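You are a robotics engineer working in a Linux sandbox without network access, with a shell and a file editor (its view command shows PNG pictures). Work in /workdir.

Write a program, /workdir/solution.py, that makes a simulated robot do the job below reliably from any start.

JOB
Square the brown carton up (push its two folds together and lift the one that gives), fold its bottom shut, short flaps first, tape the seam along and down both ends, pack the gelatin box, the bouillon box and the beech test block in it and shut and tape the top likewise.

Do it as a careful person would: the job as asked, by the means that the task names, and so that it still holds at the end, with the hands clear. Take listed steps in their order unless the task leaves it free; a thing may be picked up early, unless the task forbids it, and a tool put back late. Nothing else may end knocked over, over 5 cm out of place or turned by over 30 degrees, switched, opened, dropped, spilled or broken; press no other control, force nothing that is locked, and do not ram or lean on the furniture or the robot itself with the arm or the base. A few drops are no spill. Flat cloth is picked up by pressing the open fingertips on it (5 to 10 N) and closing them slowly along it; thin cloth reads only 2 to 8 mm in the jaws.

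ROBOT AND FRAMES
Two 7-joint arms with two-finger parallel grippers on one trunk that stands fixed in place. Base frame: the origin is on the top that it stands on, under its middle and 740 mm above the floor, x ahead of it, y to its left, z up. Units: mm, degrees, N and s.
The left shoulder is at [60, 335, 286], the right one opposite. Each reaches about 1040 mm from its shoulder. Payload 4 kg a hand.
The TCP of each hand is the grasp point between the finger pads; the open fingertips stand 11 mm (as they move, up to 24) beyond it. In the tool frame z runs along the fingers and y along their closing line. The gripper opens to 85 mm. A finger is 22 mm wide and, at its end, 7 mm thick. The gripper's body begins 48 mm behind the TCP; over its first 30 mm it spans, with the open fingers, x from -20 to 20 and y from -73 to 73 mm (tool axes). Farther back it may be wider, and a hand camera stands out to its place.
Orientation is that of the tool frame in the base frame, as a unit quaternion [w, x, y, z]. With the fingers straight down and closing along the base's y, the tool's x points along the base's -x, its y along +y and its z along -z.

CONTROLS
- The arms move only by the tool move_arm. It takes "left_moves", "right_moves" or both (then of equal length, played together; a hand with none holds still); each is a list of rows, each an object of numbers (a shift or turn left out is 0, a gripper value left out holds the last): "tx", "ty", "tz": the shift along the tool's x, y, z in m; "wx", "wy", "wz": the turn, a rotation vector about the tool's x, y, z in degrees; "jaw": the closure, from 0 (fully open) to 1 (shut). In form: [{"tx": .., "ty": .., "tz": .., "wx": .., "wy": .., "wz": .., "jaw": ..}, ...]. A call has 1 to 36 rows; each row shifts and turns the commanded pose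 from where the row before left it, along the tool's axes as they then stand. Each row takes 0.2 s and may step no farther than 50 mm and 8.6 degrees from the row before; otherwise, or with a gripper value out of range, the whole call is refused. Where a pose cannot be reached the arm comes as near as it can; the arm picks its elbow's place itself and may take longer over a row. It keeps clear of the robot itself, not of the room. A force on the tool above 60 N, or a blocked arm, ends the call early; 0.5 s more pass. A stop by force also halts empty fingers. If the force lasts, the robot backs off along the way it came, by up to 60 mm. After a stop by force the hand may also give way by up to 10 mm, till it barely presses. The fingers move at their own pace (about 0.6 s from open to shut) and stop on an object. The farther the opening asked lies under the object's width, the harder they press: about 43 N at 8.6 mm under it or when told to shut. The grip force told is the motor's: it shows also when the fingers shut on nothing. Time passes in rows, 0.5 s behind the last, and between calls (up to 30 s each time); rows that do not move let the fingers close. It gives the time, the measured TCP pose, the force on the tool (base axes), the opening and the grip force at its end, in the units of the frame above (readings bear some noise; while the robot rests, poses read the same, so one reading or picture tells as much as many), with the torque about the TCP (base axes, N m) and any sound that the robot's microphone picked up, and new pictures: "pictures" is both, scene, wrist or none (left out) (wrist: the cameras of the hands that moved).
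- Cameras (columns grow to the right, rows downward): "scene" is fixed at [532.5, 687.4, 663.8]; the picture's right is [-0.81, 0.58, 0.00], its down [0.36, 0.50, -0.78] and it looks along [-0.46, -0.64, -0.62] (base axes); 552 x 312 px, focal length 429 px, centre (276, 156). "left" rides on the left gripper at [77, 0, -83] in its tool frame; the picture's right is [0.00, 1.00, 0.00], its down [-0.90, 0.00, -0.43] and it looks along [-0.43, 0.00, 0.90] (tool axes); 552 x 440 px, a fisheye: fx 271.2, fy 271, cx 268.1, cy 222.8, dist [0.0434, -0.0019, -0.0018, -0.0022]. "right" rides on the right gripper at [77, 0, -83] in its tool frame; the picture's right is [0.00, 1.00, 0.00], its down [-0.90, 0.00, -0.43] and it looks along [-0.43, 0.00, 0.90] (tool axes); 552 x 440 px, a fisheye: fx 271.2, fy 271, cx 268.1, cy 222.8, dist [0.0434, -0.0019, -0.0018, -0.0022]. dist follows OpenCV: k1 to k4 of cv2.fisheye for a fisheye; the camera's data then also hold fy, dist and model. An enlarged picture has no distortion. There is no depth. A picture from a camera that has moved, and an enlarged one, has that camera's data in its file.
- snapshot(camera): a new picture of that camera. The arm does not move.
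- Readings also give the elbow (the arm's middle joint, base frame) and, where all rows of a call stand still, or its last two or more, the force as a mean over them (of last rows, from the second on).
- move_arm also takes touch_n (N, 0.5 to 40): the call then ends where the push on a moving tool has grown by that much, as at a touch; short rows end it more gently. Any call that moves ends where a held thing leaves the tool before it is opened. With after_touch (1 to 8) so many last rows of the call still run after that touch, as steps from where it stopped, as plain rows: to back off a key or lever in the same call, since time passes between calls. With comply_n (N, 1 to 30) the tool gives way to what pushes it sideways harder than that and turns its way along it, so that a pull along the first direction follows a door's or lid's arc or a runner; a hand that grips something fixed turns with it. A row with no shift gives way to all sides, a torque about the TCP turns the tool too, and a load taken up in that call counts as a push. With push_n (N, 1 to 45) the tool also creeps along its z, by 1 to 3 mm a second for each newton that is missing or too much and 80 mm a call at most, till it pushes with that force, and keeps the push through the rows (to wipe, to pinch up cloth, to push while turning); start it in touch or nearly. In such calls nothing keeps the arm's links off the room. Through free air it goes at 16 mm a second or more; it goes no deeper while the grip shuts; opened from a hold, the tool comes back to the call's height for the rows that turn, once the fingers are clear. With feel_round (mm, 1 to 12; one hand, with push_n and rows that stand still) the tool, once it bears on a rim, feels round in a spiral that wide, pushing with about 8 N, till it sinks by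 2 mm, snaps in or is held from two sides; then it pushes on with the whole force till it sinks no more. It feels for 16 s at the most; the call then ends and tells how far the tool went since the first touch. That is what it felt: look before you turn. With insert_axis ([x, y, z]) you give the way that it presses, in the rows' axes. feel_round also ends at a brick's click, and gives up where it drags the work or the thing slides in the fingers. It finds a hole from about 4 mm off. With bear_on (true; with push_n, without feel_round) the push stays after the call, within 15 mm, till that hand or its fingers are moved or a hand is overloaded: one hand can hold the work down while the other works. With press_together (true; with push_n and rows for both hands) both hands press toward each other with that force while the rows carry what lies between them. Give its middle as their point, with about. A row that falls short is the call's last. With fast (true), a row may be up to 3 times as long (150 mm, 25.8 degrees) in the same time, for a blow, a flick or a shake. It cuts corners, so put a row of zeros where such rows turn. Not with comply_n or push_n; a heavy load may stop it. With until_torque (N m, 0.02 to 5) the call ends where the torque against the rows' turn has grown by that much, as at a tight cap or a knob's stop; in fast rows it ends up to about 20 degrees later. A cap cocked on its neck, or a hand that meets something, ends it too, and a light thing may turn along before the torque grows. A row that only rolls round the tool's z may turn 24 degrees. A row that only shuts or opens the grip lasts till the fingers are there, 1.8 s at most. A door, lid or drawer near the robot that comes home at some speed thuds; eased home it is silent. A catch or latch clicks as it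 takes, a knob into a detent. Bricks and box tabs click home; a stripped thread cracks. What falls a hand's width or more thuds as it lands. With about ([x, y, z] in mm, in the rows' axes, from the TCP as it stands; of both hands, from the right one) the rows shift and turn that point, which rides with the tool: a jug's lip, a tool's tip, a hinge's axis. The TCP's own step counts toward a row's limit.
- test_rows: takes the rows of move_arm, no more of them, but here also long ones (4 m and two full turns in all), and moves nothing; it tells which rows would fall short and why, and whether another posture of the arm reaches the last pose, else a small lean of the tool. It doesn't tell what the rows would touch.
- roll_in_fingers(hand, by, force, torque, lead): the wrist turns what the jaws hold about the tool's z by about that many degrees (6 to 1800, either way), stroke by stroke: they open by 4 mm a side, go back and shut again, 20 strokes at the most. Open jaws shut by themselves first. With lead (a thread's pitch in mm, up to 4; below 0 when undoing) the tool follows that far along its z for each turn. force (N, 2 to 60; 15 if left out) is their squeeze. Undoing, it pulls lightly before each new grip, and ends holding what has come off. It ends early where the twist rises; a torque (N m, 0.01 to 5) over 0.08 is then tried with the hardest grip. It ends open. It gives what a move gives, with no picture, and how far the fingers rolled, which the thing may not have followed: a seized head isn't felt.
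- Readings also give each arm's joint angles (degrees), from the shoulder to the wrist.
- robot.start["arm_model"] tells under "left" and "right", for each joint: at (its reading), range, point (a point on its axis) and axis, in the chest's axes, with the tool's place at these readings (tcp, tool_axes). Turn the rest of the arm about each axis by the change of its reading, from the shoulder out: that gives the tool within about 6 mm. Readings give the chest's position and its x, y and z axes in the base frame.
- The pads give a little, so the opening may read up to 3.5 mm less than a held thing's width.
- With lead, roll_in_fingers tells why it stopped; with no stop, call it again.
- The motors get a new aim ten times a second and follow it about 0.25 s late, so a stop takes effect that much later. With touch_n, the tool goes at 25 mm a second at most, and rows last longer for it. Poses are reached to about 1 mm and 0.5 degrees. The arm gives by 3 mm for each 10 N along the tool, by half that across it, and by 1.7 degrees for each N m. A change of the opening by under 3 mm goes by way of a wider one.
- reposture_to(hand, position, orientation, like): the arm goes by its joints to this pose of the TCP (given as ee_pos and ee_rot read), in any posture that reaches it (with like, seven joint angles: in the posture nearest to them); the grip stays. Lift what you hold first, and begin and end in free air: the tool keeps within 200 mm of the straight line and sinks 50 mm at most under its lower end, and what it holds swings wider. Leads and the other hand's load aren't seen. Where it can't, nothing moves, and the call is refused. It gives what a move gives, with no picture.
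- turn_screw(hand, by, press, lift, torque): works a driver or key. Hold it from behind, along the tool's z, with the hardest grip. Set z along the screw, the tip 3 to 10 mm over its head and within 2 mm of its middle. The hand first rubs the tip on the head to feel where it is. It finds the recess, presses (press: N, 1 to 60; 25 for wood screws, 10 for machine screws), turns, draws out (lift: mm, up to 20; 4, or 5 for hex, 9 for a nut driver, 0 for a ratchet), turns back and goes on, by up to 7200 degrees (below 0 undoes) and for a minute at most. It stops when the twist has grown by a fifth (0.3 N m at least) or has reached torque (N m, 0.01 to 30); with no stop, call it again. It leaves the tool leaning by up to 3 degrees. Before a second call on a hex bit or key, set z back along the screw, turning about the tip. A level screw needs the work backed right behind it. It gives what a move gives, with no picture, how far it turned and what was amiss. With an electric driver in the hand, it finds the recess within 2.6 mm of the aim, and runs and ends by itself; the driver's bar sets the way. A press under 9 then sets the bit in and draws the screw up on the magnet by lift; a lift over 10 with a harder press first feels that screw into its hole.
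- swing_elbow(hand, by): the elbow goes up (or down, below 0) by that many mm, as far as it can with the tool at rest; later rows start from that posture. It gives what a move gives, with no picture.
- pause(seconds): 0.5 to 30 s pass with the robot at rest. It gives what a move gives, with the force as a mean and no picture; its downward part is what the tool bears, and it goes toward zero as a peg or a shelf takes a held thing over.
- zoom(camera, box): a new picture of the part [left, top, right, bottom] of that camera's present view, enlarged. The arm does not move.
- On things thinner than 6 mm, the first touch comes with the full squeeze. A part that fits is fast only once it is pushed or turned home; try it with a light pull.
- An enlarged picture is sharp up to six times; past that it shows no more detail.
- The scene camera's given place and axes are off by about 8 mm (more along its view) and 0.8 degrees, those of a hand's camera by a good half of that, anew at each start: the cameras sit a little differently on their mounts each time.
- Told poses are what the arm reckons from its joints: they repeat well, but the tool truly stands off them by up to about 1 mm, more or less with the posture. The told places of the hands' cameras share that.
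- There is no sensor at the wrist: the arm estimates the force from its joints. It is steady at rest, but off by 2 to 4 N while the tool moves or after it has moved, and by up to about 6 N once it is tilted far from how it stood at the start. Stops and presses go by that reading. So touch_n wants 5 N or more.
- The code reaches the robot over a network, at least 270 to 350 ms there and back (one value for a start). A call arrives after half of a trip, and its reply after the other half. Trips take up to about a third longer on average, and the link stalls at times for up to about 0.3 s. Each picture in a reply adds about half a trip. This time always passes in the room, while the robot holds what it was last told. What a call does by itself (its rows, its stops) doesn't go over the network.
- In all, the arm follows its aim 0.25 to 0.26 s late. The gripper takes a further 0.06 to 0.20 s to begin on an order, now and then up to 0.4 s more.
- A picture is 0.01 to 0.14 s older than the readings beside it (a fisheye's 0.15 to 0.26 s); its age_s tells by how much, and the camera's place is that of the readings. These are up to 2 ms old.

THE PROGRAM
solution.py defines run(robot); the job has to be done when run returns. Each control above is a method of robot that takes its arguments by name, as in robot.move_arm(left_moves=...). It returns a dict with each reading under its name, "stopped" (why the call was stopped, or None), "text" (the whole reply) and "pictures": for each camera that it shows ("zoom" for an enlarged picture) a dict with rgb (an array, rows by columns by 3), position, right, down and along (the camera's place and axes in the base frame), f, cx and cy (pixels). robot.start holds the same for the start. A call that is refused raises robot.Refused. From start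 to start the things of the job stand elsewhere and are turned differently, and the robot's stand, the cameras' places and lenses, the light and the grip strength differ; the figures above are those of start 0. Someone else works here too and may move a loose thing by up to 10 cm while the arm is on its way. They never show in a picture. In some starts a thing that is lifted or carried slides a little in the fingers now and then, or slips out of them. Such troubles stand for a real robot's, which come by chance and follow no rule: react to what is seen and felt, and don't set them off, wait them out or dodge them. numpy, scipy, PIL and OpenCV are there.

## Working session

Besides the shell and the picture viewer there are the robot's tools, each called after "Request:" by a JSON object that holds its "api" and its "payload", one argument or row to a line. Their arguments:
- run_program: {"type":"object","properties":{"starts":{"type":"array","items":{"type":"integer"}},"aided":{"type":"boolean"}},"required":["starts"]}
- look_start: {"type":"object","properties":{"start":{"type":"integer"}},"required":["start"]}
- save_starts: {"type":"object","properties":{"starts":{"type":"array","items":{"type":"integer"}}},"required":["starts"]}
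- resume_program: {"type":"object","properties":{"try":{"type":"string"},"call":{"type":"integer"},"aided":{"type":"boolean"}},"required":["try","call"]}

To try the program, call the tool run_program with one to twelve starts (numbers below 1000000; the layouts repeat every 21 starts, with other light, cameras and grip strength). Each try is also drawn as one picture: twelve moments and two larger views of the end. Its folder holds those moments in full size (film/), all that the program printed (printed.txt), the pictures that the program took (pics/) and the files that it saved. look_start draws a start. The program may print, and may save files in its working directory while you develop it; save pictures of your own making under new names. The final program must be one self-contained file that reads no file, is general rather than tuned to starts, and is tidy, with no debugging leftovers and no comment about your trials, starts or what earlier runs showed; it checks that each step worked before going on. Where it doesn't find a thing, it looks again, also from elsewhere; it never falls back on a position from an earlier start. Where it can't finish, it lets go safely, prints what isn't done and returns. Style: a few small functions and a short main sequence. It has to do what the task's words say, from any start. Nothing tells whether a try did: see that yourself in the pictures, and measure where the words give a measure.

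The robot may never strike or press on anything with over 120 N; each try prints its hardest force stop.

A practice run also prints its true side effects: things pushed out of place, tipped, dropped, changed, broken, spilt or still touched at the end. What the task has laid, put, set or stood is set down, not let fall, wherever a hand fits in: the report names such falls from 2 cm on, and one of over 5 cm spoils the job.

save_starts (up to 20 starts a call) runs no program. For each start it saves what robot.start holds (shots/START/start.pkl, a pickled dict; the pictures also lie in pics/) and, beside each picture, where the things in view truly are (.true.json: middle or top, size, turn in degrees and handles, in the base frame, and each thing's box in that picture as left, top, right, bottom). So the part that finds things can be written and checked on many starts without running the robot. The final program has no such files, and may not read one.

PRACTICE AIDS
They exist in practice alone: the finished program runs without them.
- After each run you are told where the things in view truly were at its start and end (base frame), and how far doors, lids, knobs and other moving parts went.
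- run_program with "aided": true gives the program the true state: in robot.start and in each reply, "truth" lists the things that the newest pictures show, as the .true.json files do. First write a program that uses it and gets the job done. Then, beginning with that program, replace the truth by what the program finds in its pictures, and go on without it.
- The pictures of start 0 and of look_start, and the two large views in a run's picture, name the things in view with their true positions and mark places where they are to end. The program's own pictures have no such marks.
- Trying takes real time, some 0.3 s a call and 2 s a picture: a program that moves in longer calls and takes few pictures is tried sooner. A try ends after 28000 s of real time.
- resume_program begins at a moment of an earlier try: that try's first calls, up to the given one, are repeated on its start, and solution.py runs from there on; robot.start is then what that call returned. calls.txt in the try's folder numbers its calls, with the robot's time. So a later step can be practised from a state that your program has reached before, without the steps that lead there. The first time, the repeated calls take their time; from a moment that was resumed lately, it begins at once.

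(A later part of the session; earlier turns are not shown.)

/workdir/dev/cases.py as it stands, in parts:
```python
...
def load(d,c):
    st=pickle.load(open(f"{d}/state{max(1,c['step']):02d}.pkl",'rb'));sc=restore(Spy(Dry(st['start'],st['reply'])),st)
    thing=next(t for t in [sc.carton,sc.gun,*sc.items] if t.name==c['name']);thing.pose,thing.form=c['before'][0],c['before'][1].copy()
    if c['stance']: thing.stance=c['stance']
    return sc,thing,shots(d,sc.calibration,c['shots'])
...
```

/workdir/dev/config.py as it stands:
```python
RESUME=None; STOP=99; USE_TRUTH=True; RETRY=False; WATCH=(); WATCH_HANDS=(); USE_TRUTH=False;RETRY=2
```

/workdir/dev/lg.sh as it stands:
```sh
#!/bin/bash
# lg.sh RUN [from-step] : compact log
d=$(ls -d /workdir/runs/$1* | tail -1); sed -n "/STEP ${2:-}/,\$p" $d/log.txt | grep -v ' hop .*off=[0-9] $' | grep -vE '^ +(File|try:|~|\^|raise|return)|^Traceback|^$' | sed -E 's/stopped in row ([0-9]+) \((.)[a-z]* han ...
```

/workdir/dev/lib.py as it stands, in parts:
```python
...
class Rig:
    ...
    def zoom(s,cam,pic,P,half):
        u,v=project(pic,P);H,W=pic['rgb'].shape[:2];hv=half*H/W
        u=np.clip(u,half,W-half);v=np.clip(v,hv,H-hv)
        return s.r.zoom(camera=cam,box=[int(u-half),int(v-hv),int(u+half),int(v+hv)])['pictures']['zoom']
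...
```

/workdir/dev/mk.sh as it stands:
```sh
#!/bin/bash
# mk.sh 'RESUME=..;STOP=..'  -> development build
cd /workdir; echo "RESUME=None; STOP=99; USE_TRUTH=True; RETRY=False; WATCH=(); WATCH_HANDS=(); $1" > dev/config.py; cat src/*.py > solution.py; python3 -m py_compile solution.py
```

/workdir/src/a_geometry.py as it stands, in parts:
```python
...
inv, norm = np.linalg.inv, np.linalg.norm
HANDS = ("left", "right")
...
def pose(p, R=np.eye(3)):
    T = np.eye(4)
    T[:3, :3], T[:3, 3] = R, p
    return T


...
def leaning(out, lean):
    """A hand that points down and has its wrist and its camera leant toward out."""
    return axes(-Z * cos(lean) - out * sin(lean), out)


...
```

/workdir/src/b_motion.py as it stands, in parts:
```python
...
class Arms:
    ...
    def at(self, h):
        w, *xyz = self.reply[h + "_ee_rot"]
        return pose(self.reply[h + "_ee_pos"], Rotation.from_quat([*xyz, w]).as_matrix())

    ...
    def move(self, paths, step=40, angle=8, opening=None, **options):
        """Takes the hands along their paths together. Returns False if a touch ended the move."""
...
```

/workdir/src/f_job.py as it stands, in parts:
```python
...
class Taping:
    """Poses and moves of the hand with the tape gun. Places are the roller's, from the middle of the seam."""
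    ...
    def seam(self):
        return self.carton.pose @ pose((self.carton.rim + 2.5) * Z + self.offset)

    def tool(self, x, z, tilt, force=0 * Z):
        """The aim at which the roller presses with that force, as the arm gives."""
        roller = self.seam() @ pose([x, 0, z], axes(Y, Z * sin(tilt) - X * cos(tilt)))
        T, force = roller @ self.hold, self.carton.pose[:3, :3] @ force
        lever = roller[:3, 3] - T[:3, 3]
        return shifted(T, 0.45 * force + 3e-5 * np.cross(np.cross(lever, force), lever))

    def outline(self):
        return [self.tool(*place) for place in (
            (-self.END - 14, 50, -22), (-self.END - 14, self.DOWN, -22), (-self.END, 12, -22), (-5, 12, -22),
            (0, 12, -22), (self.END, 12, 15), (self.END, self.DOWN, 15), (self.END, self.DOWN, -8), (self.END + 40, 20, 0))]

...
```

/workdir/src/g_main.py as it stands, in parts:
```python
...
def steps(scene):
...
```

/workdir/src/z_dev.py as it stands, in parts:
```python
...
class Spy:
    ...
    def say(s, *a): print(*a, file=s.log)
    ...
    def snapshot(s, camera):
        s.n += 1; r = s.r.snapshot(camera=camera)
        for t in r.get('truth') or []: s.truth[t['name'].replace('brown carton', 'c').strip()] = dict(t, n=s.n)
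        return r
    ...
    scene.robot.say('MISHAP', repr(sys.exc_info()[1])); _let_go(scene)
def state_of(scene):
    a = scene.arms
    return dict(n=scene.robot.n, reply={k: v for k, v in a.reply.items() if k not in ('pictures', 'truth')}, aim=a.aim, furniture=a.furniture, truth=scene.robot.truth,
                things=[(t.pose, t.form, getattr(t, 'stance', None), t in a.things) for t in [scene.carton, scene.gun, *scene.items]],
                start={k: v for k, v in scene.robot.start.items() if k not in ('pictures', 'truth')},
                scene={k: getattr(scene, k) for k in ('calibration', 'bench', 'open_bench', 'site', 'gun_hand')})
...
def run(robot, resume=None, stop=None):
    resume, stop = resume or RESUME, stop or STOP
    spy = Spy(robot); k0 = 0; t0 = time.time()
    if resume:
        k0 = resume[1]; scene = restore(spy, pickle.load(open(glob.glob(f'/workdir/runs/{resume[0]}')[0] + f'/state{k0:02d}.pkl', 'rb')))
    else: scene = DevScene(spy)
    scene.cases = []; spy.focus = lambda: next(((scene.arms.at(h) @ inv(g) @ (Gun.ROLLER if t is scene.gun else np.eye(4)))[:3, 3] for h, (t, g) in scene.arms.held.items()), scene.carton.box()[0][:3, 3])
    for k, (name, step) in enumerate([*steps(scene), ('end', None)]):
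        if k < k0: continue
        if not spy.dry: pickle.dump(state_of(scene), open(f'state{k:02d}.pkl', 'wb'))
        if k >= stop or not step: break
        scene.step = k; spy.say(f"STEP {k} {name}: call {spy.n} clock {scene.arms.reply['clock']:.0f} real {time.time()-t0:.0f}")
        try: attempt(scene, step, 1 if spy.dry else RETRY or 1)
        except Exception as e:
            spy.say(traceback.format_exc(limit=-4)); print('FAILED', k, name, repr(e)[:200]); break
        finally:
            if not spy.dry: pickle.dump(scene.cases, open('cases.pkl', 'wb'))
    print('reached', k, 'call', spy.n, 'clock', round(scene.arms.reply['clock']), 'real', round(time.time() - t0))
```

View /workdir/runs/050_start0/film.png

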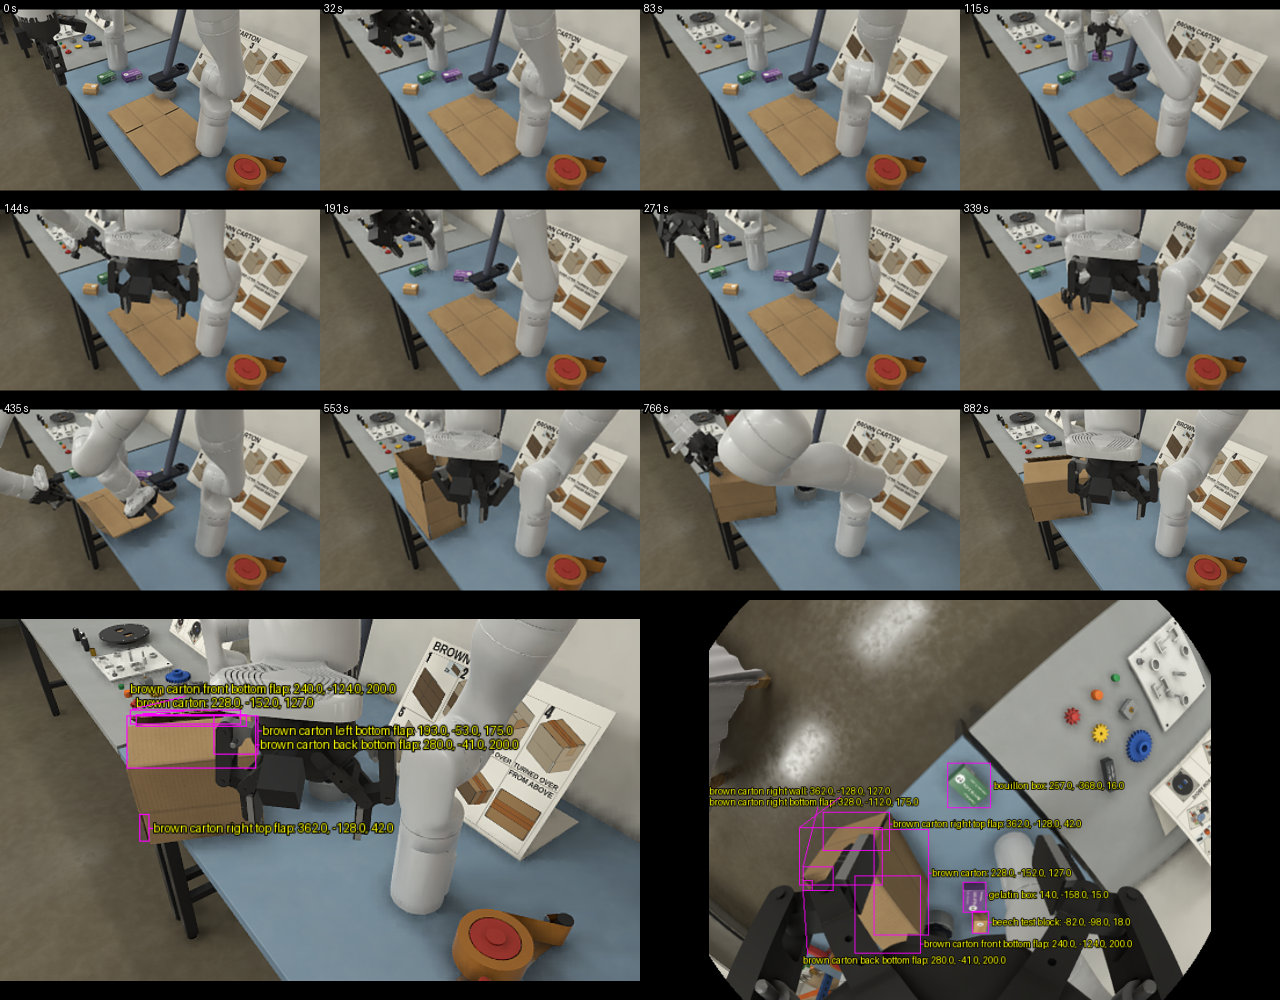

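```bash
cd /workdir; bash dev/lg.sh 048_start0 | head -40; ls runs/048_start0 runs/048_start0/pics | head -60; grep -l rip runs/*/log.txt runs/*/printed.txt 2>/dev/null
```

```text
STEP 10 tape the bottom: call 212 clock 612 real 0
 #215 t=622 l[350. 419.8 379.7] F[1 -2 0] w=85.3/0 r[349.7 -420.5 380.2] F[-1 0 2] w=84.7/0
see tape gun [221] q=[0.91, -0.07] at [178.5 533.6] -169.8 [] ERR [4.2 0.3] 0.2 true []
 #222 t=638 l[150.1 527.5 140.8] F[-1 -1 -2] w=54.4/0
 #223 t=644 l[150.6 528.4 30.1] F[-1 0 0] w=54.4/0
 #224 t=646 l[150.7 528.4 30.3] F[-1 0 0] w=22.1/43
 #225 t=648 l[151.6 528.6 141.1] F[-1 0 -5] w=22.1/43
see carton [231, 232] q=[0.98, -0.08] at [236.5 -88.5] -0.2 [91.5 90. 46.] ERR [-0.1 1.5] -0.2 true [88.8 87.9 44.4]
 #233 t=668 r[303.2 -98.4 249.3] F[2 2 -1] w=84.7/0
 #234 t=671 r[304.2 -99.5 199.3] F[5 3 28] w=85.7/3
 #235 t=674 l[116. -86.1 329.2] F[0 1 -3] w=22.1/42
 #236 t=677 l[139.3 -87.4 328.1] F[-7 1 -4] w=22.1/43
 #237 t=679 l[143.7 -87.8 328.1] F[-9 2 -3] w=22.1/43
 #238 t=681 l[147.2 -87.8 327.9] F[-8 0 -2] w=22.1/43
 #239 t=685 l[153.6 -87.5 375.1] F[-3 2 -3] w=22.1/42
 #240 t=688 l[160.4 -87.9 375.9] F[-7 2 -1] w=22.1/43
 #241 t=691 l[170.2 -88.1 391.5] F[-2 1 -2] w=22.1/43
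 #242 t=693 l[180.9 -88.1 390.2] F[0 0 3] w=22.1/43
 #243 t=696 l[180.9 -88.2 390.] F[1 0 9] w=22.1/44
 #244 t=699 l[225.3 -90.2 390.] F[-2 1 8] w=22.1/43
 #245 t=704 l[274.8 -91.5 389.8] F[-1 1 10] w=22.1/43
 #246 t=707 r[304.6 -99.9 228.3] F[6 -1 -4] w=84.7/0
 #247 t=709 r[255.1 -153. 216.5] F[3 1 -2] w=16.7/0
 #248 t=711 r[256.7 -151.8 203.1] F[2 1 18] w=17.3/1
 #249 t=714 l[324.5 -92.1 387.5] F[-3 1 11] w=22.1/43
 #250 t=719 l[420.9 -95.4 368.] F[-3 1 7] w=22.1/43
 #251 t=723 l[506. -97.3 331.7] F[-3 1 8] w=22.1/43
 #252 t=727 l[525.9 -99. 314.2] F[-1 1 -4] w=22.1/42
 #253 t=728 l[516.5 -98.8 317.2] F[2 1 -3] w=22.1/42
 #254 t=729 l[511.9 -97.8 317.7] F[4 1 -4] w=22.1/42
 #255 t=732 l[510.1 -97. 276.4] F[5 0 -3] w=22.1/43
 #256 t=734 l[488.4 -97.1 290.4] F[5 1 -3] w=22.1/43
 #257 t=735 l[470.9 -96.5 302.3] F[8 0 -4] w=22.1/43
 #258 t=736 l[454. -96.2 311.9] F[9 -1 -1] w=22.1/42
 #259 t=737 l[436.9 -94.9 321.4] F[12 -1 4] w=22.1/43
 #260 t=738 l[418.6 -94.1 328.7] F[12 0 9] w=22.1/43
 #261 t=740 l[456.2 -97.2 320.1] F[-1 0 -4] w=22.1/43
 #262 t=742 l[455.4 -97.3 421.] F[-1 -1 -4] w=22.1/43
 #263 t=743 r[255.4 -154. 208.] F[0 0 2] w=16.7/0 stopped in row 3 (right hand): the held thing left the tool; the commanded pose is now the
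 #264 t=745 r[253.7 -157.3 263.3] F[4 1 -1] w=16.7/0
runs/048_start0:
calls.txt
cases.pkl
film
film.png
log.txt
pics
printed.txt
shot221.pkl
shot231.pkl
shot232.pkl
shot274.pkl
shot277.pkl
solution.py
state10.pkl
state11.pkl

runs/048_start0/pics:
254_right.json
254_right.png
264_left.json
264_left.png
275_left.json
275_left.png
276_right.json
276_right.png
280_scene.json
280_scene.png
281_zoom.json
281_zoom.png
282_right.json
282_right.png
284_zoom.json
284_zoom.png
285_right.json
285_right.png
287_zoom.json
287_zoom.png
288_right.json
288_right.png
290_zoom.json
290_zoom.png
291_right.json
291_right.png
293_zoom.json
293_zoom.png
294_right.json
294_right.png
296_zoom.json
296_zoom.png
297_right.json
297_right.png
299_zoom.json
299_zoom.png
300_right.json
300_right.png
302_zoom.json
302_zoom.png
303_right.json
303_right.png
runs/037_start0/log.txt
runs/046_start0/log.txt
runs/047_start0/log.txt
runs/050_start0/log.txt
runs/007_start0/printed.txt
runs/008_start16/printed.txt
runs/009_start12/printed.txt
runs/012_start2/printed.txt
runs/019_start12/printed.txt
runs/026_start0/printed.txt
runs/028_start0/printed.txt
runs/029_start0/printed.txt
runs/030_start0/printed.txt
runs/031_start0/printed.txt
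runs/032_start0/printed.txt
```

```bash
cd /workdir; cat dev/sheet.py; ls runs/048_start0/pics | grep png | tr '\n' ' '; echo; bash dev/lg.sh 037_start0 10 | sed -n '1,22p'; for r in 026 028 029 030 031 032; do echo == $r; grep -B4 -m1 rip runs/${r}_start0/printed.txt | cut -c1-170; done
```

```text
import sys,glob,os
from PIL import Image,ImageDraw
run=sorted(glob.glob('/workdir/runs/'+sys.argv[1]+'*'))[-1]
pat=sys.argv[2] if len(sys.argv)>2 else '*'
cols=int(sys.argv[3]) if len(sys.argv)>3 else 3
sl=eval('slice(%s)'%sys.argv[4]) if len(sys.argv)>4 else slice(None)
sc=float(sys.argv[5]) if len(sys.argv)>5 else 1
fs=[f for f in sorted(glob.glob(run+'/pics/'+pat+'.png')) if not os.path.basename(f).startswith('000')][sl]
ims=[Image.open(f).convert('RGB') for f in fs]
ims=[i.resize((int(i.width*sc),int(i.height*sc)),Image.LANCZOS) for i in ims]
W=max(i.width for i in ims)
rows=[ims[i:i+cols] for i in range(0,len(ims),cols)]
M=Image.new('RGB',(W*min(cols,len(ims)),sum(max(i.height for i in r) for r in rows)));y=0;k=0
for r in rows:
    for j,i in enumerate(r):
        M.paste(i,(j*W,y));ImageDraw.Draw(M).text((j*W+3,y+2),os.path.basename(fs[k])[:-4],fill=(255,255,0));k+=1
    y+=max(i.height for i in r)
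M.save('/tmp/s.png');print(run,len(fs),M.size)
254_right.png 264_left.png 275_left.png 276_right.png 280_scene.png 281_zoom.png 282_right.png 284_zoom.png 285_right.png 287_zoom.png 288_right.png 290_zoom.png 291_right.png 293_zoom.png 294_right.png 296_zoom.png 297_right.png 299_zoom.png 300_right.png 302_zoom.png 303_right.png 305_zoom.png 306_right.png 308_zoom.png 309_right.png 311_zoom.png 312_right.png 343_right.png 346_left.png 
== 026
posture left (array([-54.9, -25.5, -75. , 109.7, -25.1,  78.5, -13.2]), 28, 82)
travel 3 hops 12s t=159 l p=[242.5 106.8 287.6] err=[ 0.  -0.2 -0.4],0.2 F=[1.2 0.3 0.2] w=49.6 q=[-54 -25 -76 110 -24  78 -14]
grip t=162 l p=[242.2 107.1 238.1] err=[-0.3  0.1  0.1],0.3 F=[ 1.  -1.5  0.7] w=3.7 q=[-60 -26 -83 117 -28  69 -11]
== 028
posture right (array([ -93.9,  -23.3, -125.3,   89.4,  -19.3,   77.4,   62.6]), 23, 94)
hop off [ 20.7   0.9  -1.8 101.3  63.5  -1.2  73.5] [ 28.2   0.7   5.9 101.6  63.6  -1.6  73.4]
hop off [ -93.9  -23.3 -125.3   89.4  -19.3   77.4   62.6] [ -91.2  -24.7 -120.7   89.4  -21.6   78.1   64.6]
travel 4 hops 16s t=238 r p=[319.7  -1.9 289.8] err=[-0.3  0.4 -0.2],0.1 F=[0.7 0.1 0.6] w=25.5 q=[ -91  -25 -121   89  -22   78   65]
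grip t=240 r p=[320.   -2.2 239.9] err=[ 0.   0.1 -0.1],0.1 F=[ 2.   0.1 -1.8] w=3.7 q=[ -93  -27 -123   96  -24   70   67]
== 029
hop off [ 20.8   0.7  -1.8 101.3  63.7  -1.   73.4] [ 29.5   0.5   6.7 101.5  62.7  -0.6  74.3]
hop off [-36.5 -11.3 -63.6  95.3  22.2  38.2  68. ] [-34.1 -10.2 -62.7  95.3  25.2  38.7  65.6]
hop off [ -93.9  -23.3 -125.3   89.4  -19.3   77.4   62.6] [ -92.   -24.5 -121.8   89.2  -21.    78.3   64.1]
travel 4 hops 16s t=246 r p=[319.6  -2.6 290.3] err=[-0.4 -0.3  0.3],0.3 F=[ 0.  -0.2  0.9] w=25.5 q=[ -92  -24 -122   89  -21   78   64]
grip t=248 r p=[319.9  -2.  239.9] err=[-0.1  0.3 -0.1],0.1 F=[ 1.9  1.6 -0.8] w=3.7 q=[ -93  -28 -123   95  -24   71   67]
== 030
   truth: c:[227.0, -149.0, 127.0] yaw0.0 tilt90 bbf:90.3 fbf:90.3 lbf:90.4 rbf:90.2 btf:1.3 ltf:0 rtf:-0 bw:92.6 lw:87.4 rw:87.4
go t=354 l p=[127.  -69.9 357. ] err=[-1.4 -0.  -0.4],0.8 F=[-3.1 -0.1 -3.8] w=22.1 q=[  31   -9  -20  123  -57   49 -115]
go t=356 l p=[128.3 -69.6 385.1] err=[-0.1  0.3 -0.3],0.3 F=[-0.6  0.2 -3.1] w=22.1 q=[  30  -11  -20  119  -54   53 -120]
   truth: c:[227.0, -149.0, 126.0] yaw0.0 tilt90 bbf:90.3 fbf:90.3 lbf:90.4 rbf:90.2 btf:1.4 ltf:0 rtf:-0 bw:92.6 lw:87.4 rw:87.4
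go t=360 l p=[167.9 -69.3 394.6] err=[-0.5  0.6  0.2],0.5 F=[-1.7 -0.9  5.3] w=22.1 q=[  28   -7  -17  115  -52   57 -117] heard: rip
== 031
go t=352 l p=[130.5 -70.1 327.2] err=[-4.9 -0.2 -0.2],2.2 F=[-8.9 -0.6 -1.5] w=22.1 q=[  31   -5  -20  127  -62   46 -106]
   truth: c:[228.0, -149.0, 127.0] yaw0.0 tilt90 bbf:90.3 fbf:90.3 rbf:90.2 btf:1.4 ltf:0 rtf:-0 bw:92.6 lw:87.4 rw:87.4
[-0.18, 0.77, -0.11] [96.0, -72.0, 274.0] [ 94.9 -71.9 274.    1. ]
go t=354 l p=[131.5 -69.6 335. ] err=[-3.9  0.3 -2.4],1.7 F=[-6.4 -0.4 -4.3] w=22.1 q=[  31   -6  -20  126  -60   47 -109]
go t=356 l p=[132.6 -69.6 355.4] err=[-2.8  0.3 -2. ],1.7 F=[-4.4  0.9 -4.3] w=22.1 q=[  30   -8  -20  123  -57   50 -114] heard: rip
== 032
go t=382 l p=[480.6 -68.3 334.9] err=[-1.1  1.   0.6],1.7 F=[-2.5  1.1  4. ] w=22.4 q=[  13   51   -8   57  -55   99 -129] heard: rip, rip, rip, rip
```

```bash
cd /workdir; python3 dev/sheet.py 048 '*zoom' 3 '0,9' 0.75
```

```text
/workdir/runs/048_start0 9 (1242, 702)
```

View /tmp/s.png

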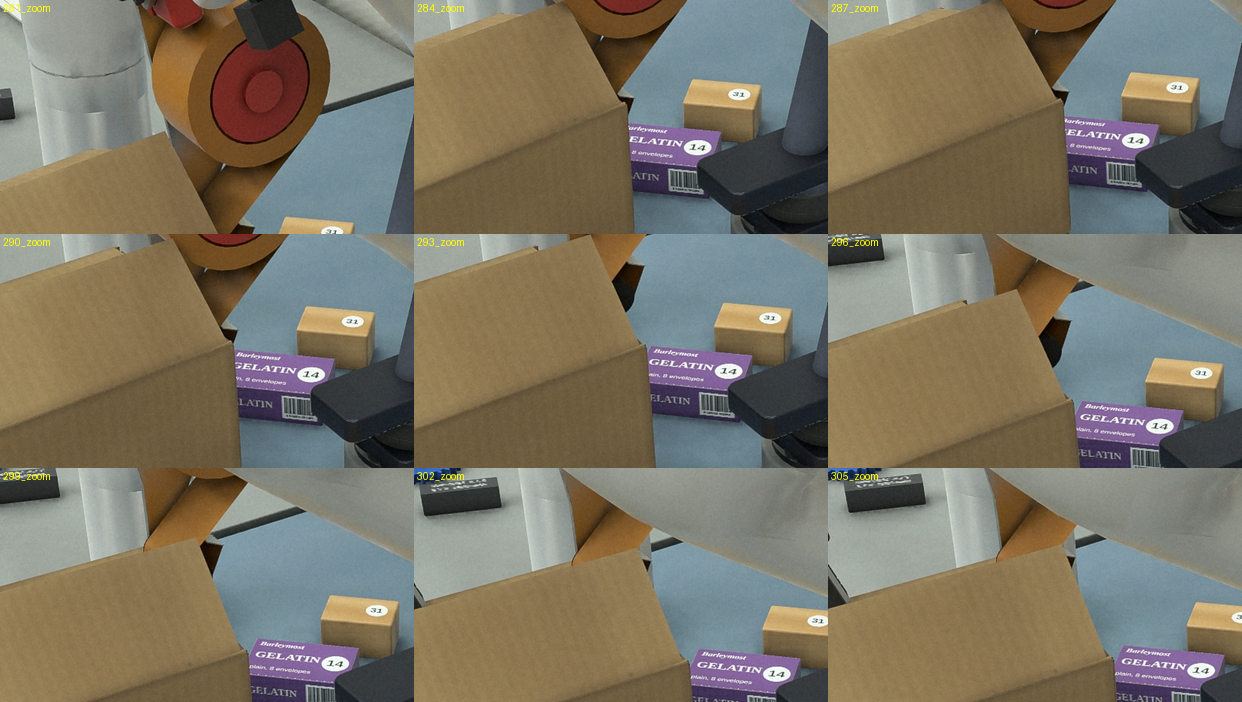

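```bash
cd /workdir; grep -l "heard" runs/*/printed.txt runs/*/log.txt; for r in 030 031 032; do echo == $r; grep -E '^(go|touch|press)' runs/${r}_start0/printed.txt | grep ' l p=' | grep 'w=22' | sed -E 's/q=\[[^]]*\]//; s/ +/ /g' | cut -c1-150 | head -16; done; echo == 037;  grep -E 'w=22' runs/037_start0/log.txt | sed -E 's/ +/ /g' | cut -c1-120 | head -14
```

```text
runs/030_start0/printed.txt
runs/031_start0/printed.txt
runs/032_start0/printed.txt
runs/034_start0/printed.txt
runs/046_start0/log.txt
runs/047_start0/log.txt
== 030
go t=349 l p=[116.7 -70.1 327.2] err=[ 0.3 -0.2 -0.2],0.2 F=[-0.8 1. -3.3] w=22.1 
go t=350 l p=[126.1 -69.4 326.7] err=[-2.3 0.5 -0.7],1.2 F=[-4.7 0.2 -2.6] w=22.1 
go t=354 l p=[127. -69.9 357. ] err=[-1.4 -0. -0.4],0.8 F=[-3.1 -0.1 -3.8] w=22.1 
go t=356 l p=[128.3 -69.6 385.1] err=[-0.1 0.3 -0.3],0.3 F=[-0.6 0.2 -3.1] w=22.1 
go t=360 l p=[167.9 -69.3 394.6] err=[-0.5 0.6 0.2],0.5 F=[-1.7 -0.9 5.3] w=22.1 heard: rip
go t=365 l p=[238.3 -69.4 394.4] err=[-0.1 0.5 -0. ],0.6 F=[-2.1 0.4 4.5] w=22.1 heard: rip, rip
== 031
go t=350 l p=[126. -70. 326.7] err=[-2.4 -0.1 -0.7],1.2 F=[-4.7 0.4 -2.2] w=22.1 
go t=352 l p=[130.5 -70.1 327.2] err=[-4.9 -0.2 -0.2],2.2 F=[-8.9 -0.6 -1.5] w=22.1 
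go t=354 l p=[131.5 -69.6 335. ] err=[-3.9 0.3 -2.4],1.7 F=[-6.4 -0.4 -4.3] w=22.1 
go t=356 l p=[132.6 -69.6 355.4] err=[-2.8 0.3 -2. ],1.7 F=[-4.4 0.9 -4.3] w=22.1 heard: rip
go t=358 l p=[132.6 -69.1 378. ] err=[-2.8 0.8 -2.4],1.7 F=[-4.5 1.4 -3.6] w=22.1 heard: rip
go t=362 l p=[169.3 -69.7 394.7] err=[0.9 0.2 1.3],0.5 F=[-2.6 0. 5.5] w=22.1 heard: rip, rip
go t=367 l p=[258.2 -69.8 394.4] err=[-0.2 0.1 1. ],0.6 F=[-3. 1.4 6.1] w=22.1 heard: rip, rip, rip
go t=387 l p=[482.9 -69.4 327.2] err=[-1.1 0.5 -1.6],0.4 F=[-1.6 0.9 -0.1] w=22.1 heard: rip
== 032
go t=382 l p=[480.6 -68.3 334.9] err=[-1.1 1. 0.6],1.7 F=[-2.5 1.1 4. ] w=22.4 heard: rip, rip, rip, rip
go t=386 l p=[494.3 -68.9 322.8] err=[-0.1 0.5 -1. ],0.4 F=[ 1.7 2.2 -4.4] w=22.1 
go t=388 l p=[487.6 -67.9 325.8] err=[ 3. 1.4 -0.7],1.8 F=[ 5.4 1.6 -5.5] w=22.1 heard: rip
go t=391 l p=[487.8 -68.3 294. ] err=[ 3.2 1. -0.5],1.7 F=[ 5.5 -0.1 -1.7] w=22.1 heard: rip, rip
go t=393 l p=[488.2 -68.3 262.7] err=[3.6 1. 0.2],1.4 F=[ 5.9 1.8 -2.9] w=22.1 
go t=396 l p=[473.8 -68.4 273.1] err=[ 3.6 0.9 -0.7],1.5 F=[ 4.8 -0.8 -4.6] w=22.1 
go t=398 l p=[460.3 -67.6 285.4] err=[5.5 1.7 1.8],1.1 F=[ 8.8 0.3 -0.2] w=22.1 
go t=400 l p=[447.6 -67.4 295.6] err=[7.6 1.9 3.6],1.6 F=[10.4 0.3 1.4] w=22.1 
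go t=401 l p=[434.6 -66.3 304.5] err=[9.3 3. 5.6],1.8 F=[12.3 0.5 6.4] w=22.1 
go t=403 l p=[421.6 -66.4 313.4] err=[11.6 2.9 9.1],2.5 F=[16.4 0.9 10.6] w=22.1 
go t=406 l p=[432.2 -69.2 303. ] err=[1.6 0.2 1.4],0.5 F=[3.1 0.3 1.2] w=22.1 
go t=410 l p=[460.6 -68.7 300.4] err=[-0. 0.7 -1.2],0.6 F=[-1.1 -0.1 -3.8] w=22.1 
== 037
```

```bash
cd /workdir; grep -n -B2 -A28 'class Taping' runs/046_start0/solution.py | sed -n '1,80p'; grep -n -A16 'def start' runs/046_start0/solution.py; grep -n 'ROLLER =' runs/04[678]_start0/solution.py runs/037_start0/solution.py; grep -n -A2 'grips = \[pose(\[x, 0, 31' runs/04[678]_start0/solution.py | cut -c1-220
```

```text
1205-
1206-
1207:class Taping:
1208-    """Poses and moves of the hand with the tape gun. Places are the roller's, from the middle of the seam."""
1209-
1210-    END = LENGTH / 2 + BOARD + Gun.ROLLER_RADIUS
1211-    DOWN, PUSH = -52, 8
1212-
1213-    def __init__(self, scene, grip):
1214-        self.arms, self.h, self.carton = scene.arms, scene.gun_hand, scene.carton
1215-        self.hold, self.offset = inv(Gun.ROLLER) @ grip, np.zeros(3)
1216-
1217-    def seam(self):
1218-        return self.carton.pose @ pose((self.carton.rim + 2.5) * Z + self.offset)
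1219-
1220-    def tool(self, x, z, tilt, force=0 * Z):
1221-        """The aim at which the roller presses with that force, as the arm gives."""
1222-        roller = self.seam() @ pose([x, 0, z], axes(Y, Z * sin(tilt) - X * cos(tilt)))
1223-        T, force = roller @ self.hold, self.carton.pose[:3, :3] @ force
1224-        lever = roller[:3, 3] - T[:3, 3]
1225-        return shifted(T, 0.45 * force + 3e-5 * np.cross(np.cross(lever, force), lever))
1226-
1227-    def outline(self):
1228-        return [self.tool(*place) for place in (
1229-            (-self.END - 14, 50, -22), (-self.END - 14, self.DOWN, -22), (-self.END, 12, -22), (-5, 12, -22),
1230-            (0, 12, -22), (self.END, 12, 15), (self.END, self.DOWN, 15), (self.END, self.DOWN, -8), (self.END + 40, 20, 0))]
1231-
1232-    def press(self, x, z, tilt, normal):
1233-        """Rolls to a place, and corrects the carton's place by where the roller bears on it."""
1234-        for _ in range(5):
1235-            self.arms.move({self.h: self.tool(x, z, tilt, -self.PUSH * normal)}, step=5, angle=3)
1242:    def start(self):
1243-        """Up the first end and along the first half of the seam."""
1244-        arms, h, top = self.arms, self.h, Gun.ROLLER_RADIUS
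1245-        arms.move({h: self.outline()[:2]}, step=15)
1246-        for z in (self.DOWN, -4):
1247-            self.press(-self.END, z, -22, -X)
1248-        arms.move({h: [self.tool(-113, 6, -22), self.tool(-110, top - 1, -22)]}, step=3)
1249-        for x in (-100, -55, -5):
1250-            self.press(x, top, -22, Z)
1251-
1252-    def finish(self):
1253-        """Along the second half of the seam and down the other end, where tipping the gun back cuts the tape."""
1254-        arms, h, top = self.arms, self.h, Gun.ROLLER_RADIUS
1255-        for x, tilt in ((30, -18), (70, -2), (105, 15)):
1256-            self.press(x, top, tilt, Z)
1257-        corner = [self.tool(self.END - top + 15 * sin(a), 14 * cos(a), 15) for a in (0, 30, 60, 90)]
1258-        arms.move({h: corner + [self.tool(self.END + 2, -8, 15)]}, step=4)
runs/046_start0/solution.py:601:    ROLLER = pose([228.3, -34.1, 29], turn(Z, 53))           # x toward the blade, z along the axle
runs/047_start0/solution.py:618:    ROLLER = pose([228.3, -34.1, 29], turn(Z, 53))           # x toward the blade, z along the axle
runs/048_start0/solution.py:618:    ROLLER = pose([228.3, -34.1, 29], turn(Z, 53))           # x toward the blade, z along the axle
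runs/037_start0/solution.py:552:    ROLLER = pose([228.3, -34.1, 29], turn(Z, 53))           # x toward the blade, z along the axle
runs/046_start0/solution.py:1279:    grips = [pose([x, 0, 31], leaning(X, -lean)) for lean, x in ((45, 28), (45, 8), (52, -10), (58, -24), (68, -24), (25, 28))]
runs/046_start0/solution.py-1280-    grip = first((grip for grip in grips if arms.can(h, from_above(gun.pose @ grip))
runs/046_start0/solution.py-1281-                  and arms.can(h, Taping(scene, grip).outline())), "the tape gun")
--
runs/047_start0/solution.py:1323:    grips = [pose([x, 0, 31], leaning(X, -lean)) for lean, x in ((45, 28), (45, 8), (52, -10), (58, -24), (68, -24), (25, 28))]
runs/047_start0/solution.py-1324-    grip = first((grip for grip in grips if arms.can(h, from_above(gun.pose @ grip))
runs/047_start0/solution.py-1325-                  and arms.can(h, Taping(scene, grip).outline())), "the tape gun")
--
runs/048_start0/solution.py:1323:    grips = [pose([x, 0, 31], leaning(X, -lean)) for lean, x in ((45, 28), (45, 8), (52, -10), (58, -24), (68, -24), (25, 28))]
runs/048_start0/solution.py-1324-    grip = first((grip for grip in grips if arms.can(h, from_above(gun.pose @ grip))
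runs/048_start0/solution.py-1325-                  and arms.can(h, Taping(scene, grip).outline())), "the tape gun")
```

```bash
cd /workdir; bash dev/lg.sh 047_start0 10 | sed -n '25,50p' | cut -c1-120; ls runs/047_start0/pics | grep png | tail -8 | tr '\n' ' '; ls runs/050_start0/pics | grep png | tail -12 | tr '\n' ' '; ls runs/031_start0/pics | grep png | tr '\n' ' '; ls runs/030_start0/pics | grep png | tr '\n' ' '; cat runs/034_start0/printed.txt | grep -E 'w=22' | sed -E 's/q=\[[^]]*\]//; s/ +/ /g' | cut -c1-130 | head -30
```

```text
 #248 t=699 l[324.7 -93.3 387.8] F[-3 1 6] w=22.1/43
 #249 t=704 l[421. -95.8 368.9] F[-2 1 6] w=22.1/43
 #250 t=708 l[506.3 -97.9 332.1] F[-3 2 8] w=22.1/43
 #251 t=712 l[525.3 -99.3 314.7] F[-1 1 -4] w=22.1/43
 #252 t=713 l[515.6 -98.4 317.4] F[1 1 -4] w=22.1/43
 #253 t=714 l[509.7 -97.6 318.2] F[4 0 -4] w=22.1/42
 #254 t=717 l[507.7 -97.3 277.] F[4 0 -2] w=22.1/44
 #255 t=719 l[548. -100.9 275.9] F[-2 1 -3] w=22.1/43
 #256 t=722 l[548.8 -100. 375.9] F[-2 0 -4] w=22.1/43
 #257 t=724 r[256. -154. 208.7] F[4 1 1] w=17.3/0 stopped in row 3 (right hand): the held thing left the tool; the comma
 #258 t=725 r[253.4 -157.4 263.9] F[2 1 -1] w=17.3/0
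 #260 t=730 r[349.8 -419.6 379.8] F[3 0 -2] w=85.3/0
 REFUSED left [577. 248. 271.] [-26. 59. -83. 59. -138. -101. 3.] it found no way there; nothing moved
 #264 t=743 l[150.4 528.9 53.2] F[-1 -1 -4] w=22.1/43
 #265 t=746 l[150.7 529. 30.4] F[-2 0 -3] w=22.1/43 TOUCH l10
 #266 t=747 l[150.2 528.7 31.1] F[-2 0 -1] w=30.3/0
 #267 t=749 l[150.4 528.1 141.] F[-1 0 -2] w=30.3/0
see carton [269, 272] q=[0.98, 0.02] at [256. -69.] -3.2 [87. 90. 90.] ERR [-0.2 -0.8] -0.3 true [88.3 88.2 48.6]
STEP 11 turn the carton over: call 272 clock 758 real 1107
 #273 t=761 l[299.3 63.5 442.8] F[1 -1 0] w=25.5/0 r[299.2 -239.2 442.4] F[0 0 0] w=24.5/0
 REFUSED left [792. 295. 426.] [-19. 55. -64. 100. -26. -87. 65.] it found no way there; nothing moved
 REFUSED left [792. 295. 426.] [-19. 55. -64. 100. -26. -87. 65.] it found no way there; nothing moved
 REFUSED left [720. 115. 340.] [-18. 64. -39. 110. 37. -81. 81.] it found no way there; nothing moved
 REFUSED left [788. 216. 414.] [-19. 59. -51. 105. 6. -84. 73.] it found no way there; nothing moved
see carton [287, 288] q=[0.96, 0.11] at [260. -68.5] -4.0 [88.5 90. 90.] ERR [3.8 -0.] -1.0 true [88.3 88.2 48.6]
 #289 t=802 l[268.3 44.1 97.7] F[-1 0 2] w=25.5/0 r[254.7 -182.6 98.1] F[3 -2 0] w=24.5/0
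387_right.png 389_right.png 391_right.png 394_right.png 398_right.png 399_left.png 401_left.png 403_right.png 281_left.png 284_right.png 293_left.png 300_right.png 333_left.png 335_left.png 337_left.png 339_left.png 343_right.png 345_right.png 347_right.png 349_right.png 193_right.png 197_left.png 199_right.png 202_right.png 204_right.png 207_right.png 211_right.png 213_right.png 215_right.png 216_scene.png 220_right.png 221_scene.png 223_right.png 224_scene.png 179_scene.png 186_right.png 190_right.png 191_left.png 194_left.png 196_right.png 198_right.png 199_left.png 200_scene.png go t=392 l p=[487.7 -68.1 282.7] err=[4.1 1.2 0.2],1.7 F=[ 6.5 1.3 -2.5] w=22.1 
go t=394 l p=[467.8 -68.4 297.1] err=[ 3.4 0.9 -0.2],1.7 F=[ 5.1 -0.5 -4.9] w=22.1 
go t=395 l p=[450.3 -68.6 308.6] err=[4.3 0.7 0.3],1.8 F=[ 8.6 0.2 -3.4] w=22.1 heard: snap
go t=398 l p=[479. -68.9 304.1] err=[ 0.4 0.5 -0.6],0.5 F=[-1.3 1. -3.7] w=22.1 
go t=399 l p=[490.7 -68.6 303.5] err=[ 0.1 0.8 -1.2],0.5 F=[-2. 0.2 -4.2] w=22.1 
go t=400 l p=[503. -68.3 304.3] err=[ 0.4 1.1 -0.4],0.5 F=[-1.9 -0.4 -4.1] w=22.1 
```

```bash
cd /workdir; python3 dev/sheet.py 031 '*right' 3 '0,9' 0.8
```

```text
/workdir/runs/031_start0 9 (1323, 1056)
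```

View /tmp/s.png

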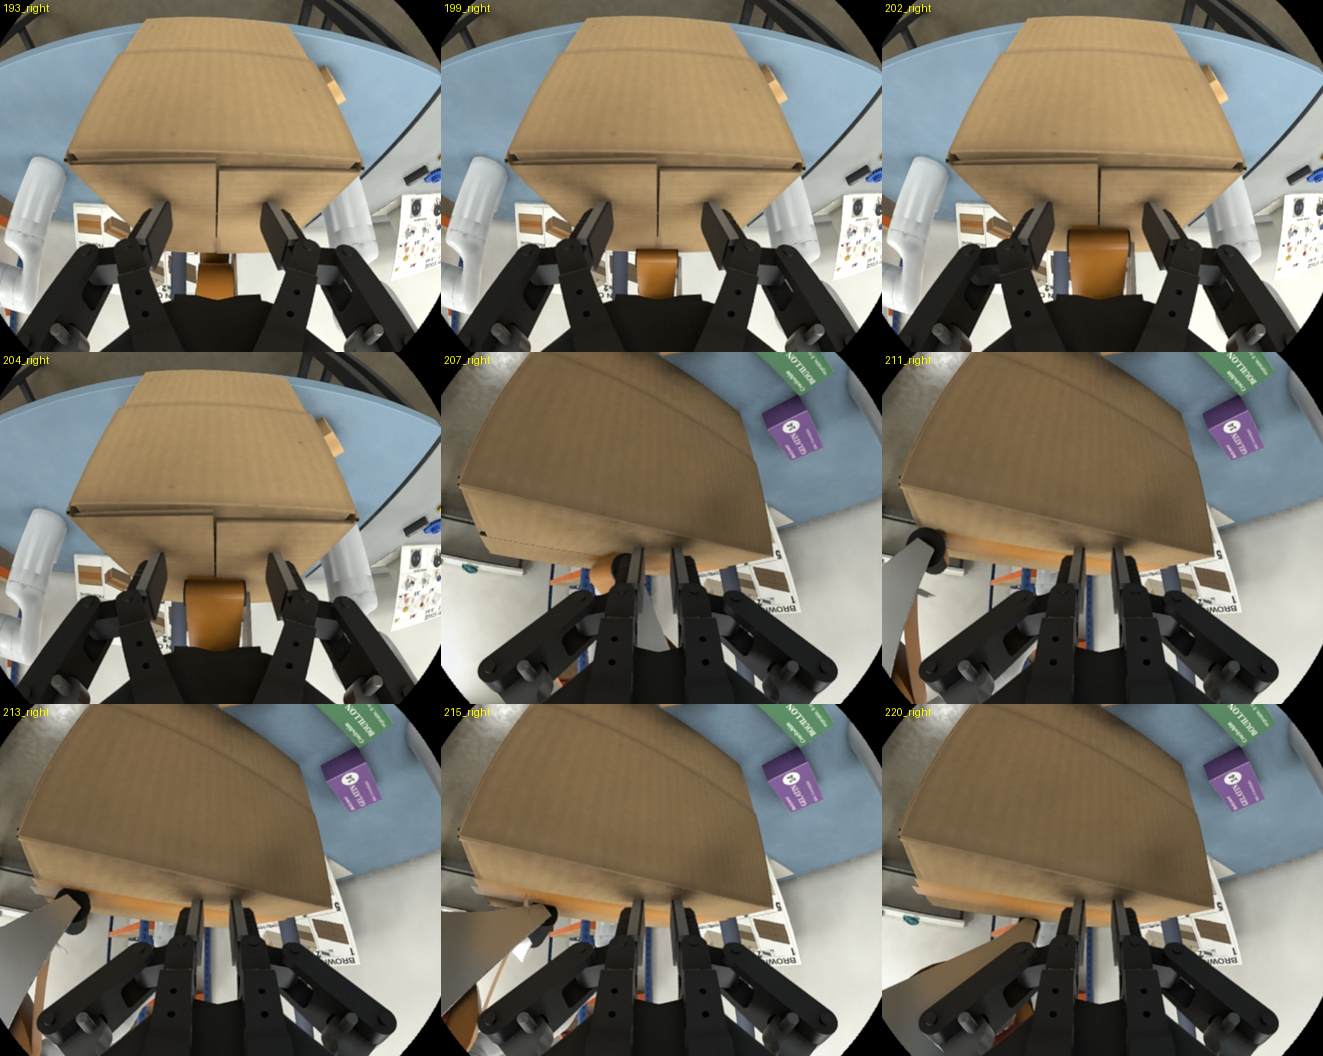

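```bash
cd /workdir; python3 - <<'E'
import pickle
st=pickle.load(open('runs/046_start0/state12.pkl','rb'))
for k,v in st['truth'].items():
    if 'flap' not in k and 'wall' not in k: print(k, {a:b for a,b in v.items() if a not in('box','name')})
E
sed -n '250,270p' runs/050_start0/calls.txt | cut -c1-150; ls runs/050_start0/film; ls runs/047_start0/film
```

```text
c {'centre': [229.0, -166.0, 52.0], 'size': [220.0, 101.0, 4.0], 'yaw': -180.0, 'tilt': 90, 'foot_top_z': [2.0, 103.0], 'n': 277}
gelatin box {'centre': [16.0, -160.0, 15.0], 'size': [85.0, 54.0, 30.0], 'yaw': 135.0, 'tilt': 0, 'foot_top_z': [0.0, 30.0], 'n': 277}
c inside {'top': [242.0, -88.0, 171.0], 'size': [208.0, 138.0], 'yaw': 1.0, 'n': 263}
bouillon box {'centre': [-65.0, -208.0, 16.0], 'size': [75.0, 46.0, 32.0], 'yaw': 135.0, 'tilt': 0, 'foot_top_z': [0.0, 32.0], 'n': 277}
beech test block {'centre': [-80.0, -96.0, 18.0], 'size': [60.0, 40.0, 35.0], 'yaw': 0.0, 'tilt': 0, 'foot_top_z': [0.0, 35.0], 'n': 277}
red tape gun {'centre': [97.0, 503.0, 29.0], 'size': [307.0, 125.0, 58.0], 'yaw': -170.0, 'tilt': 0, 'foot_top_z': [0.0, 58.0], 'handles': [[186.0, 536.0, 29.0]], 'n': 251}
carton leaflet {'centre': [-247.0, 175.0, 133.0], 'size': [420.0, 193.0, 265.0], 'yaw': 90.0, 'tilt': 0, 'foot_top_z': [0.0, 265.0], 'n': 78}
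250 713.4 s move_arm
251 718.9 s move_arm
252 720.3 s move_arm
253 722.5 s move_arm
254 727.7 s reposture_to
255 728.1 s snapshot
256 735.5 s move_arm
257 742.5 s reposture_to
258 744.8 s reposture_to
259 746.5 s reposture_to
260 748.9 s reposture_to
261 751.3 s move_arm
262 753.4 s move_arm
263 756.0 s move_arm
264 758.6 s move_arm
265 760.1 s move_arm
266 762.9 s move_arm
267 766.0 s move_arm
268 768.4 s move_arm
269 770.3 s move_arm
270 771.6 s move_arm
00_0s.png
01_32s.png
02_83s.png
03_115s.png
04_144s.png
05_191s.png
06_271s.png
07_339s.png
08_435s.png
09_553s.png
10_766s.png
11_882s.png
00_0s.png
01_32s.png
02_82s.png
03_113s.png
04_162s.png
05_218s.png
06_312s.png
07_397s.png
08_553s.png
09_686s.png
10_909s.png
11_1005s.png
```

```bash
cd /workdir; cat dev/ed.py; python3 - <<'E'
import re
p='/workdir/src/z_dev.py'; s=open(p).read()
s=s.replace("    for k, (name, step) in enumerate([*steps(scene), ('end', None)]):\n", """    if EXP:
        scene.arms.reply = robot.start; scene.arms.aim = {h: scene.arms.at(h) for h in HANDS}; scene.step = k0
        g = dict(globals(), scene=scene, spy=spy, robot=robot, arms=scene.arms, carton=scene.carton)
        try: exec(open(f'/workdir/dev/{EXP}.py').read(), g)
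        except Exception: spy.say(traceback.format_exc(limit=-4)); print('EXP FAILED')
        return
    for k, (name, step) in enumerate([*steps(scene), ('end', None)]):
""")
s=s.replace("def state_of(scene):", '''def zoom_at(robot, camera, point, half):
    r = robot.snapshot(camera=camera); cam = r['pictures'][camera]; d = point - cam['position']
    x, y, z = (d @ cam[k] for k in ('right', 'down', 'along')); rho = np.hypot(x, y)
    k = cam['f'] / z if camera == 'scene' else cam['f'] * np.arctan2(rho, z) * (1 + 0.04 * np.arctan2(rho, z) ** 2) / rho
    u, v = np.clip(k * x + cam['cx'], half, 551 - half), np.clip(k * y + cam['cy'], half, cam['rgb'].shape[0] - 1 - half)
    robot.zoom(camera=camera, box=[int(u - half), int(v - half * 0.8), int(u + half), int(v + half * 0.8)])
    return {t['name']: t for t in r.get('truth') or []}
def state_of(scene):''')
open(p,'w').write(s)
p='/workdir/dev/mk.sh'; s=open(p).read(); s=s.replace('RESUME=None;','EXP=None; RESUME=None;'); open(p,'w').write(s)
E
cat > dev/exp1.py <<'E'
h='left'; grip=pose([28,0,31],leaning(X,-45)); arms.held[h]=(scene.gun,grip); tp=Taping(scene,grip)
def look(cams=('left',)):
    R=(arms.at(h)@inv(tp.hold)); spy.say('roller', (inv(tp.seam())@R)[:3,3], 'axle', (inv(tp.seam())@R)[:3,2]*57.3)
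    for c in cams:
        t=zoom_at(robot,c,R[:3,3],50 if c!='scene' else 40)
        for k in ('red tape gun','brown carton'):
            if k in t: spy.say('   ',k,{a:b for a,b in t[k].items() if a in('centre','yaw','tilt','handles')})
arms.move({h: tp.outline()[:2]}, step=15); look(('left','scene'))
arms.move({h: tp.tool(-tp.END,-52,-22,8*X)},step=5); look(('left','scene'))
for z in (-45,-30,-8):
    arms.move({h: tp.tool(-tp.END,z,-22,8*X)},step=5); look()
arms.move({h: tp.tool(-tp.END-14,-8,-22)},step=5); look(('left','scene'))
E
bash dev/mk.sh 'EXP="exp1";RESUME=("050_start0",10)'
```

```text
import glob
def sub(old,new,count=1):
    hits=[f for f in glob.glob('/workdir/src/*.py') if old in open(f).read()]
    assert len(hits)==1,(hits,old[:70])
    s=open(hits[0]).read();assert count==0 or s.count(old)==count,(s.count(old),old[:70]);open(hits[0],'w').write(s.replace(old,new))
def span(a,b,new):
    hits=[f for f in glob.glob('/workdir/src/[a-y]*.py') if a in open(f).read()]
    assert len(hits)==1,(hits,a[:70])
    s=open(hits[0]).read();assert s.count(a)==1,a;i=s.index(a);j=s.index(b,i) if b else len(s);open(hits[0],'w').write(s[:i]+new+s[j:])
```

Request:
{"api": "resume_program", "payload": {
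  "try": "050_start0",
  "call": 260,
  "aided": true
}}

```text
start 0: the program ran to its end; ended at 769 s after 24 calls; force stops 0; side effects: loan carton back bottom is still touched; loan carton front bottom is still touched; loan tape gun is still touched; picture: runs/051_start0/film.png
truly, at the start (base frame, mm): brown carton middle [142.0, 80.0, 2.0], turned 90.0 degrees; gelatin box middle [57.0, -193.0, 15.0], turned -5.0 degrees; brown carton inside top [187.0, 80.0, 79.0], turned 90.0 degrees; bouillon box middle [163.0, -244.0, 16.0], turned 6.0 degrees; beech test block middle [262.0, -197.0, 18.0], turned 138.0 degrees; brown carton front bottom flap middle [231.0, 80.0, 2.0], turned to 0.0 degrees (shut 90.0, open 0.0); brown carton back bottom flap middle [231.0, 230.0, 11.0], turned to 0.0 degrees (shut 90.0, open 0.0); brown carton left bottom flap middle [227.0, 45.0, 8.0], turned to 0.0 degrees (shut 90.0, open 0.0); brown carton right bottom flap middle [227.0, 265.0, 4.0], turned to -0.0 degrees (shut 90.0, open 0.0)
truly, at the end (base frame, mm): brown carton middle [224.0, -142.0, 126.0], turned -22.0 degrees; gelatin box middle [14.0, -158.0, 15.0], turned 135.0 degrees; brown carton inside top [253.0, -71.0, 171.0], turned -22.0 degrees; bouillon box middle [257.0, -368.0, 16.0], turned 0.0 degrees; beech test block middle [-82.0, -98.0, 18.0], turned -45.0 degrees; brown carton right bottom flap middle [318.0, -99.0, 173.0], turned to 90.0 degrees (shut 90.0, open 0.0); brown carton front bottom flap middle [239.0, -106.0, 178.0], turned to 88.0 degrees (shut 90.0, open 0.0); brown carton back bottom flap middle [262.0, -33.0, 177.0], turned to 90.3 degrees (shut 90.0, open 0.0); brown carton right wall middle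 [354.0, -112.0, 126.0], turned to 92.3 degrees (shut 90.0, open 0.0); red tape gun middle [82.0, -91.0, 318.0], turned -180.0 degrees; brown carton back wall middle [277.0, 3.0, 126.0], turned to 87.7 degrees (shut 90.0, open 0.0); brown carton left bottom flap middle [183.0, -40.0, 173.0], turned to 90.0 degrees (shut 90.0, open 0.0); brown carton right top flap middle [354.0, -112.0, 42.0], turned to 0.0 degrees (shut 90.0, open 0.0); brown carton front top flap middle [224.0, -141.0, 38.0], turned to 0.6 degrees (shut 90.0, open 0.0); brown carton left wall middle [147.0, -27.0, 126.0], turned to 92.3 degrees (shut 90.0, open 0.0); brown carton back top flap middle [276.0, 2.0, 38.0], turned to 1.9 degrees (shut 90.0, open 0.0)
truly, parts that move: brown carton front bottom flap turns from 90 (shut) to 0 (open) degrees: 0 at the start, -0.1 to 90 on the way, 88 at the end; brown carton back bottom flap turns from 90 (shut) to 0 (open) degrees: 0 at the start, 0 to 90.3 on the way, 90.3 at the end; brown carton left bottom flap turns from 90 (shut) to 0 (open) degrees: 0 at the start, 0 to 164.3 on the way, 90 at the end; brown carton right bottom flap turns from 90 (shut) to 0 (open) degrees: -0 at the start, -0 to 163.1 on the way, 90 at the end; brown carton back wall turns from 90 (shut) to 0 (open) degrees: 178 at the start, 45.1 to 178 on the way, 87.7 at the end; brown carton left wall turns from 90 (shut) to 0 (open) degrees: 2 at the start, 2 to 134.9 on the way, 92.3 at the end; brown carton right wall turns from 90 (shut) to 0 (open) degrees: 2 at the start, 2 to 134.9 on the way, 92.3 at the end; brown carton back top flap turns from 90 (shut) to 0 (open) degrees: 0 at the start, -0.4 to 2 on the way, 1.9 at the end
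```

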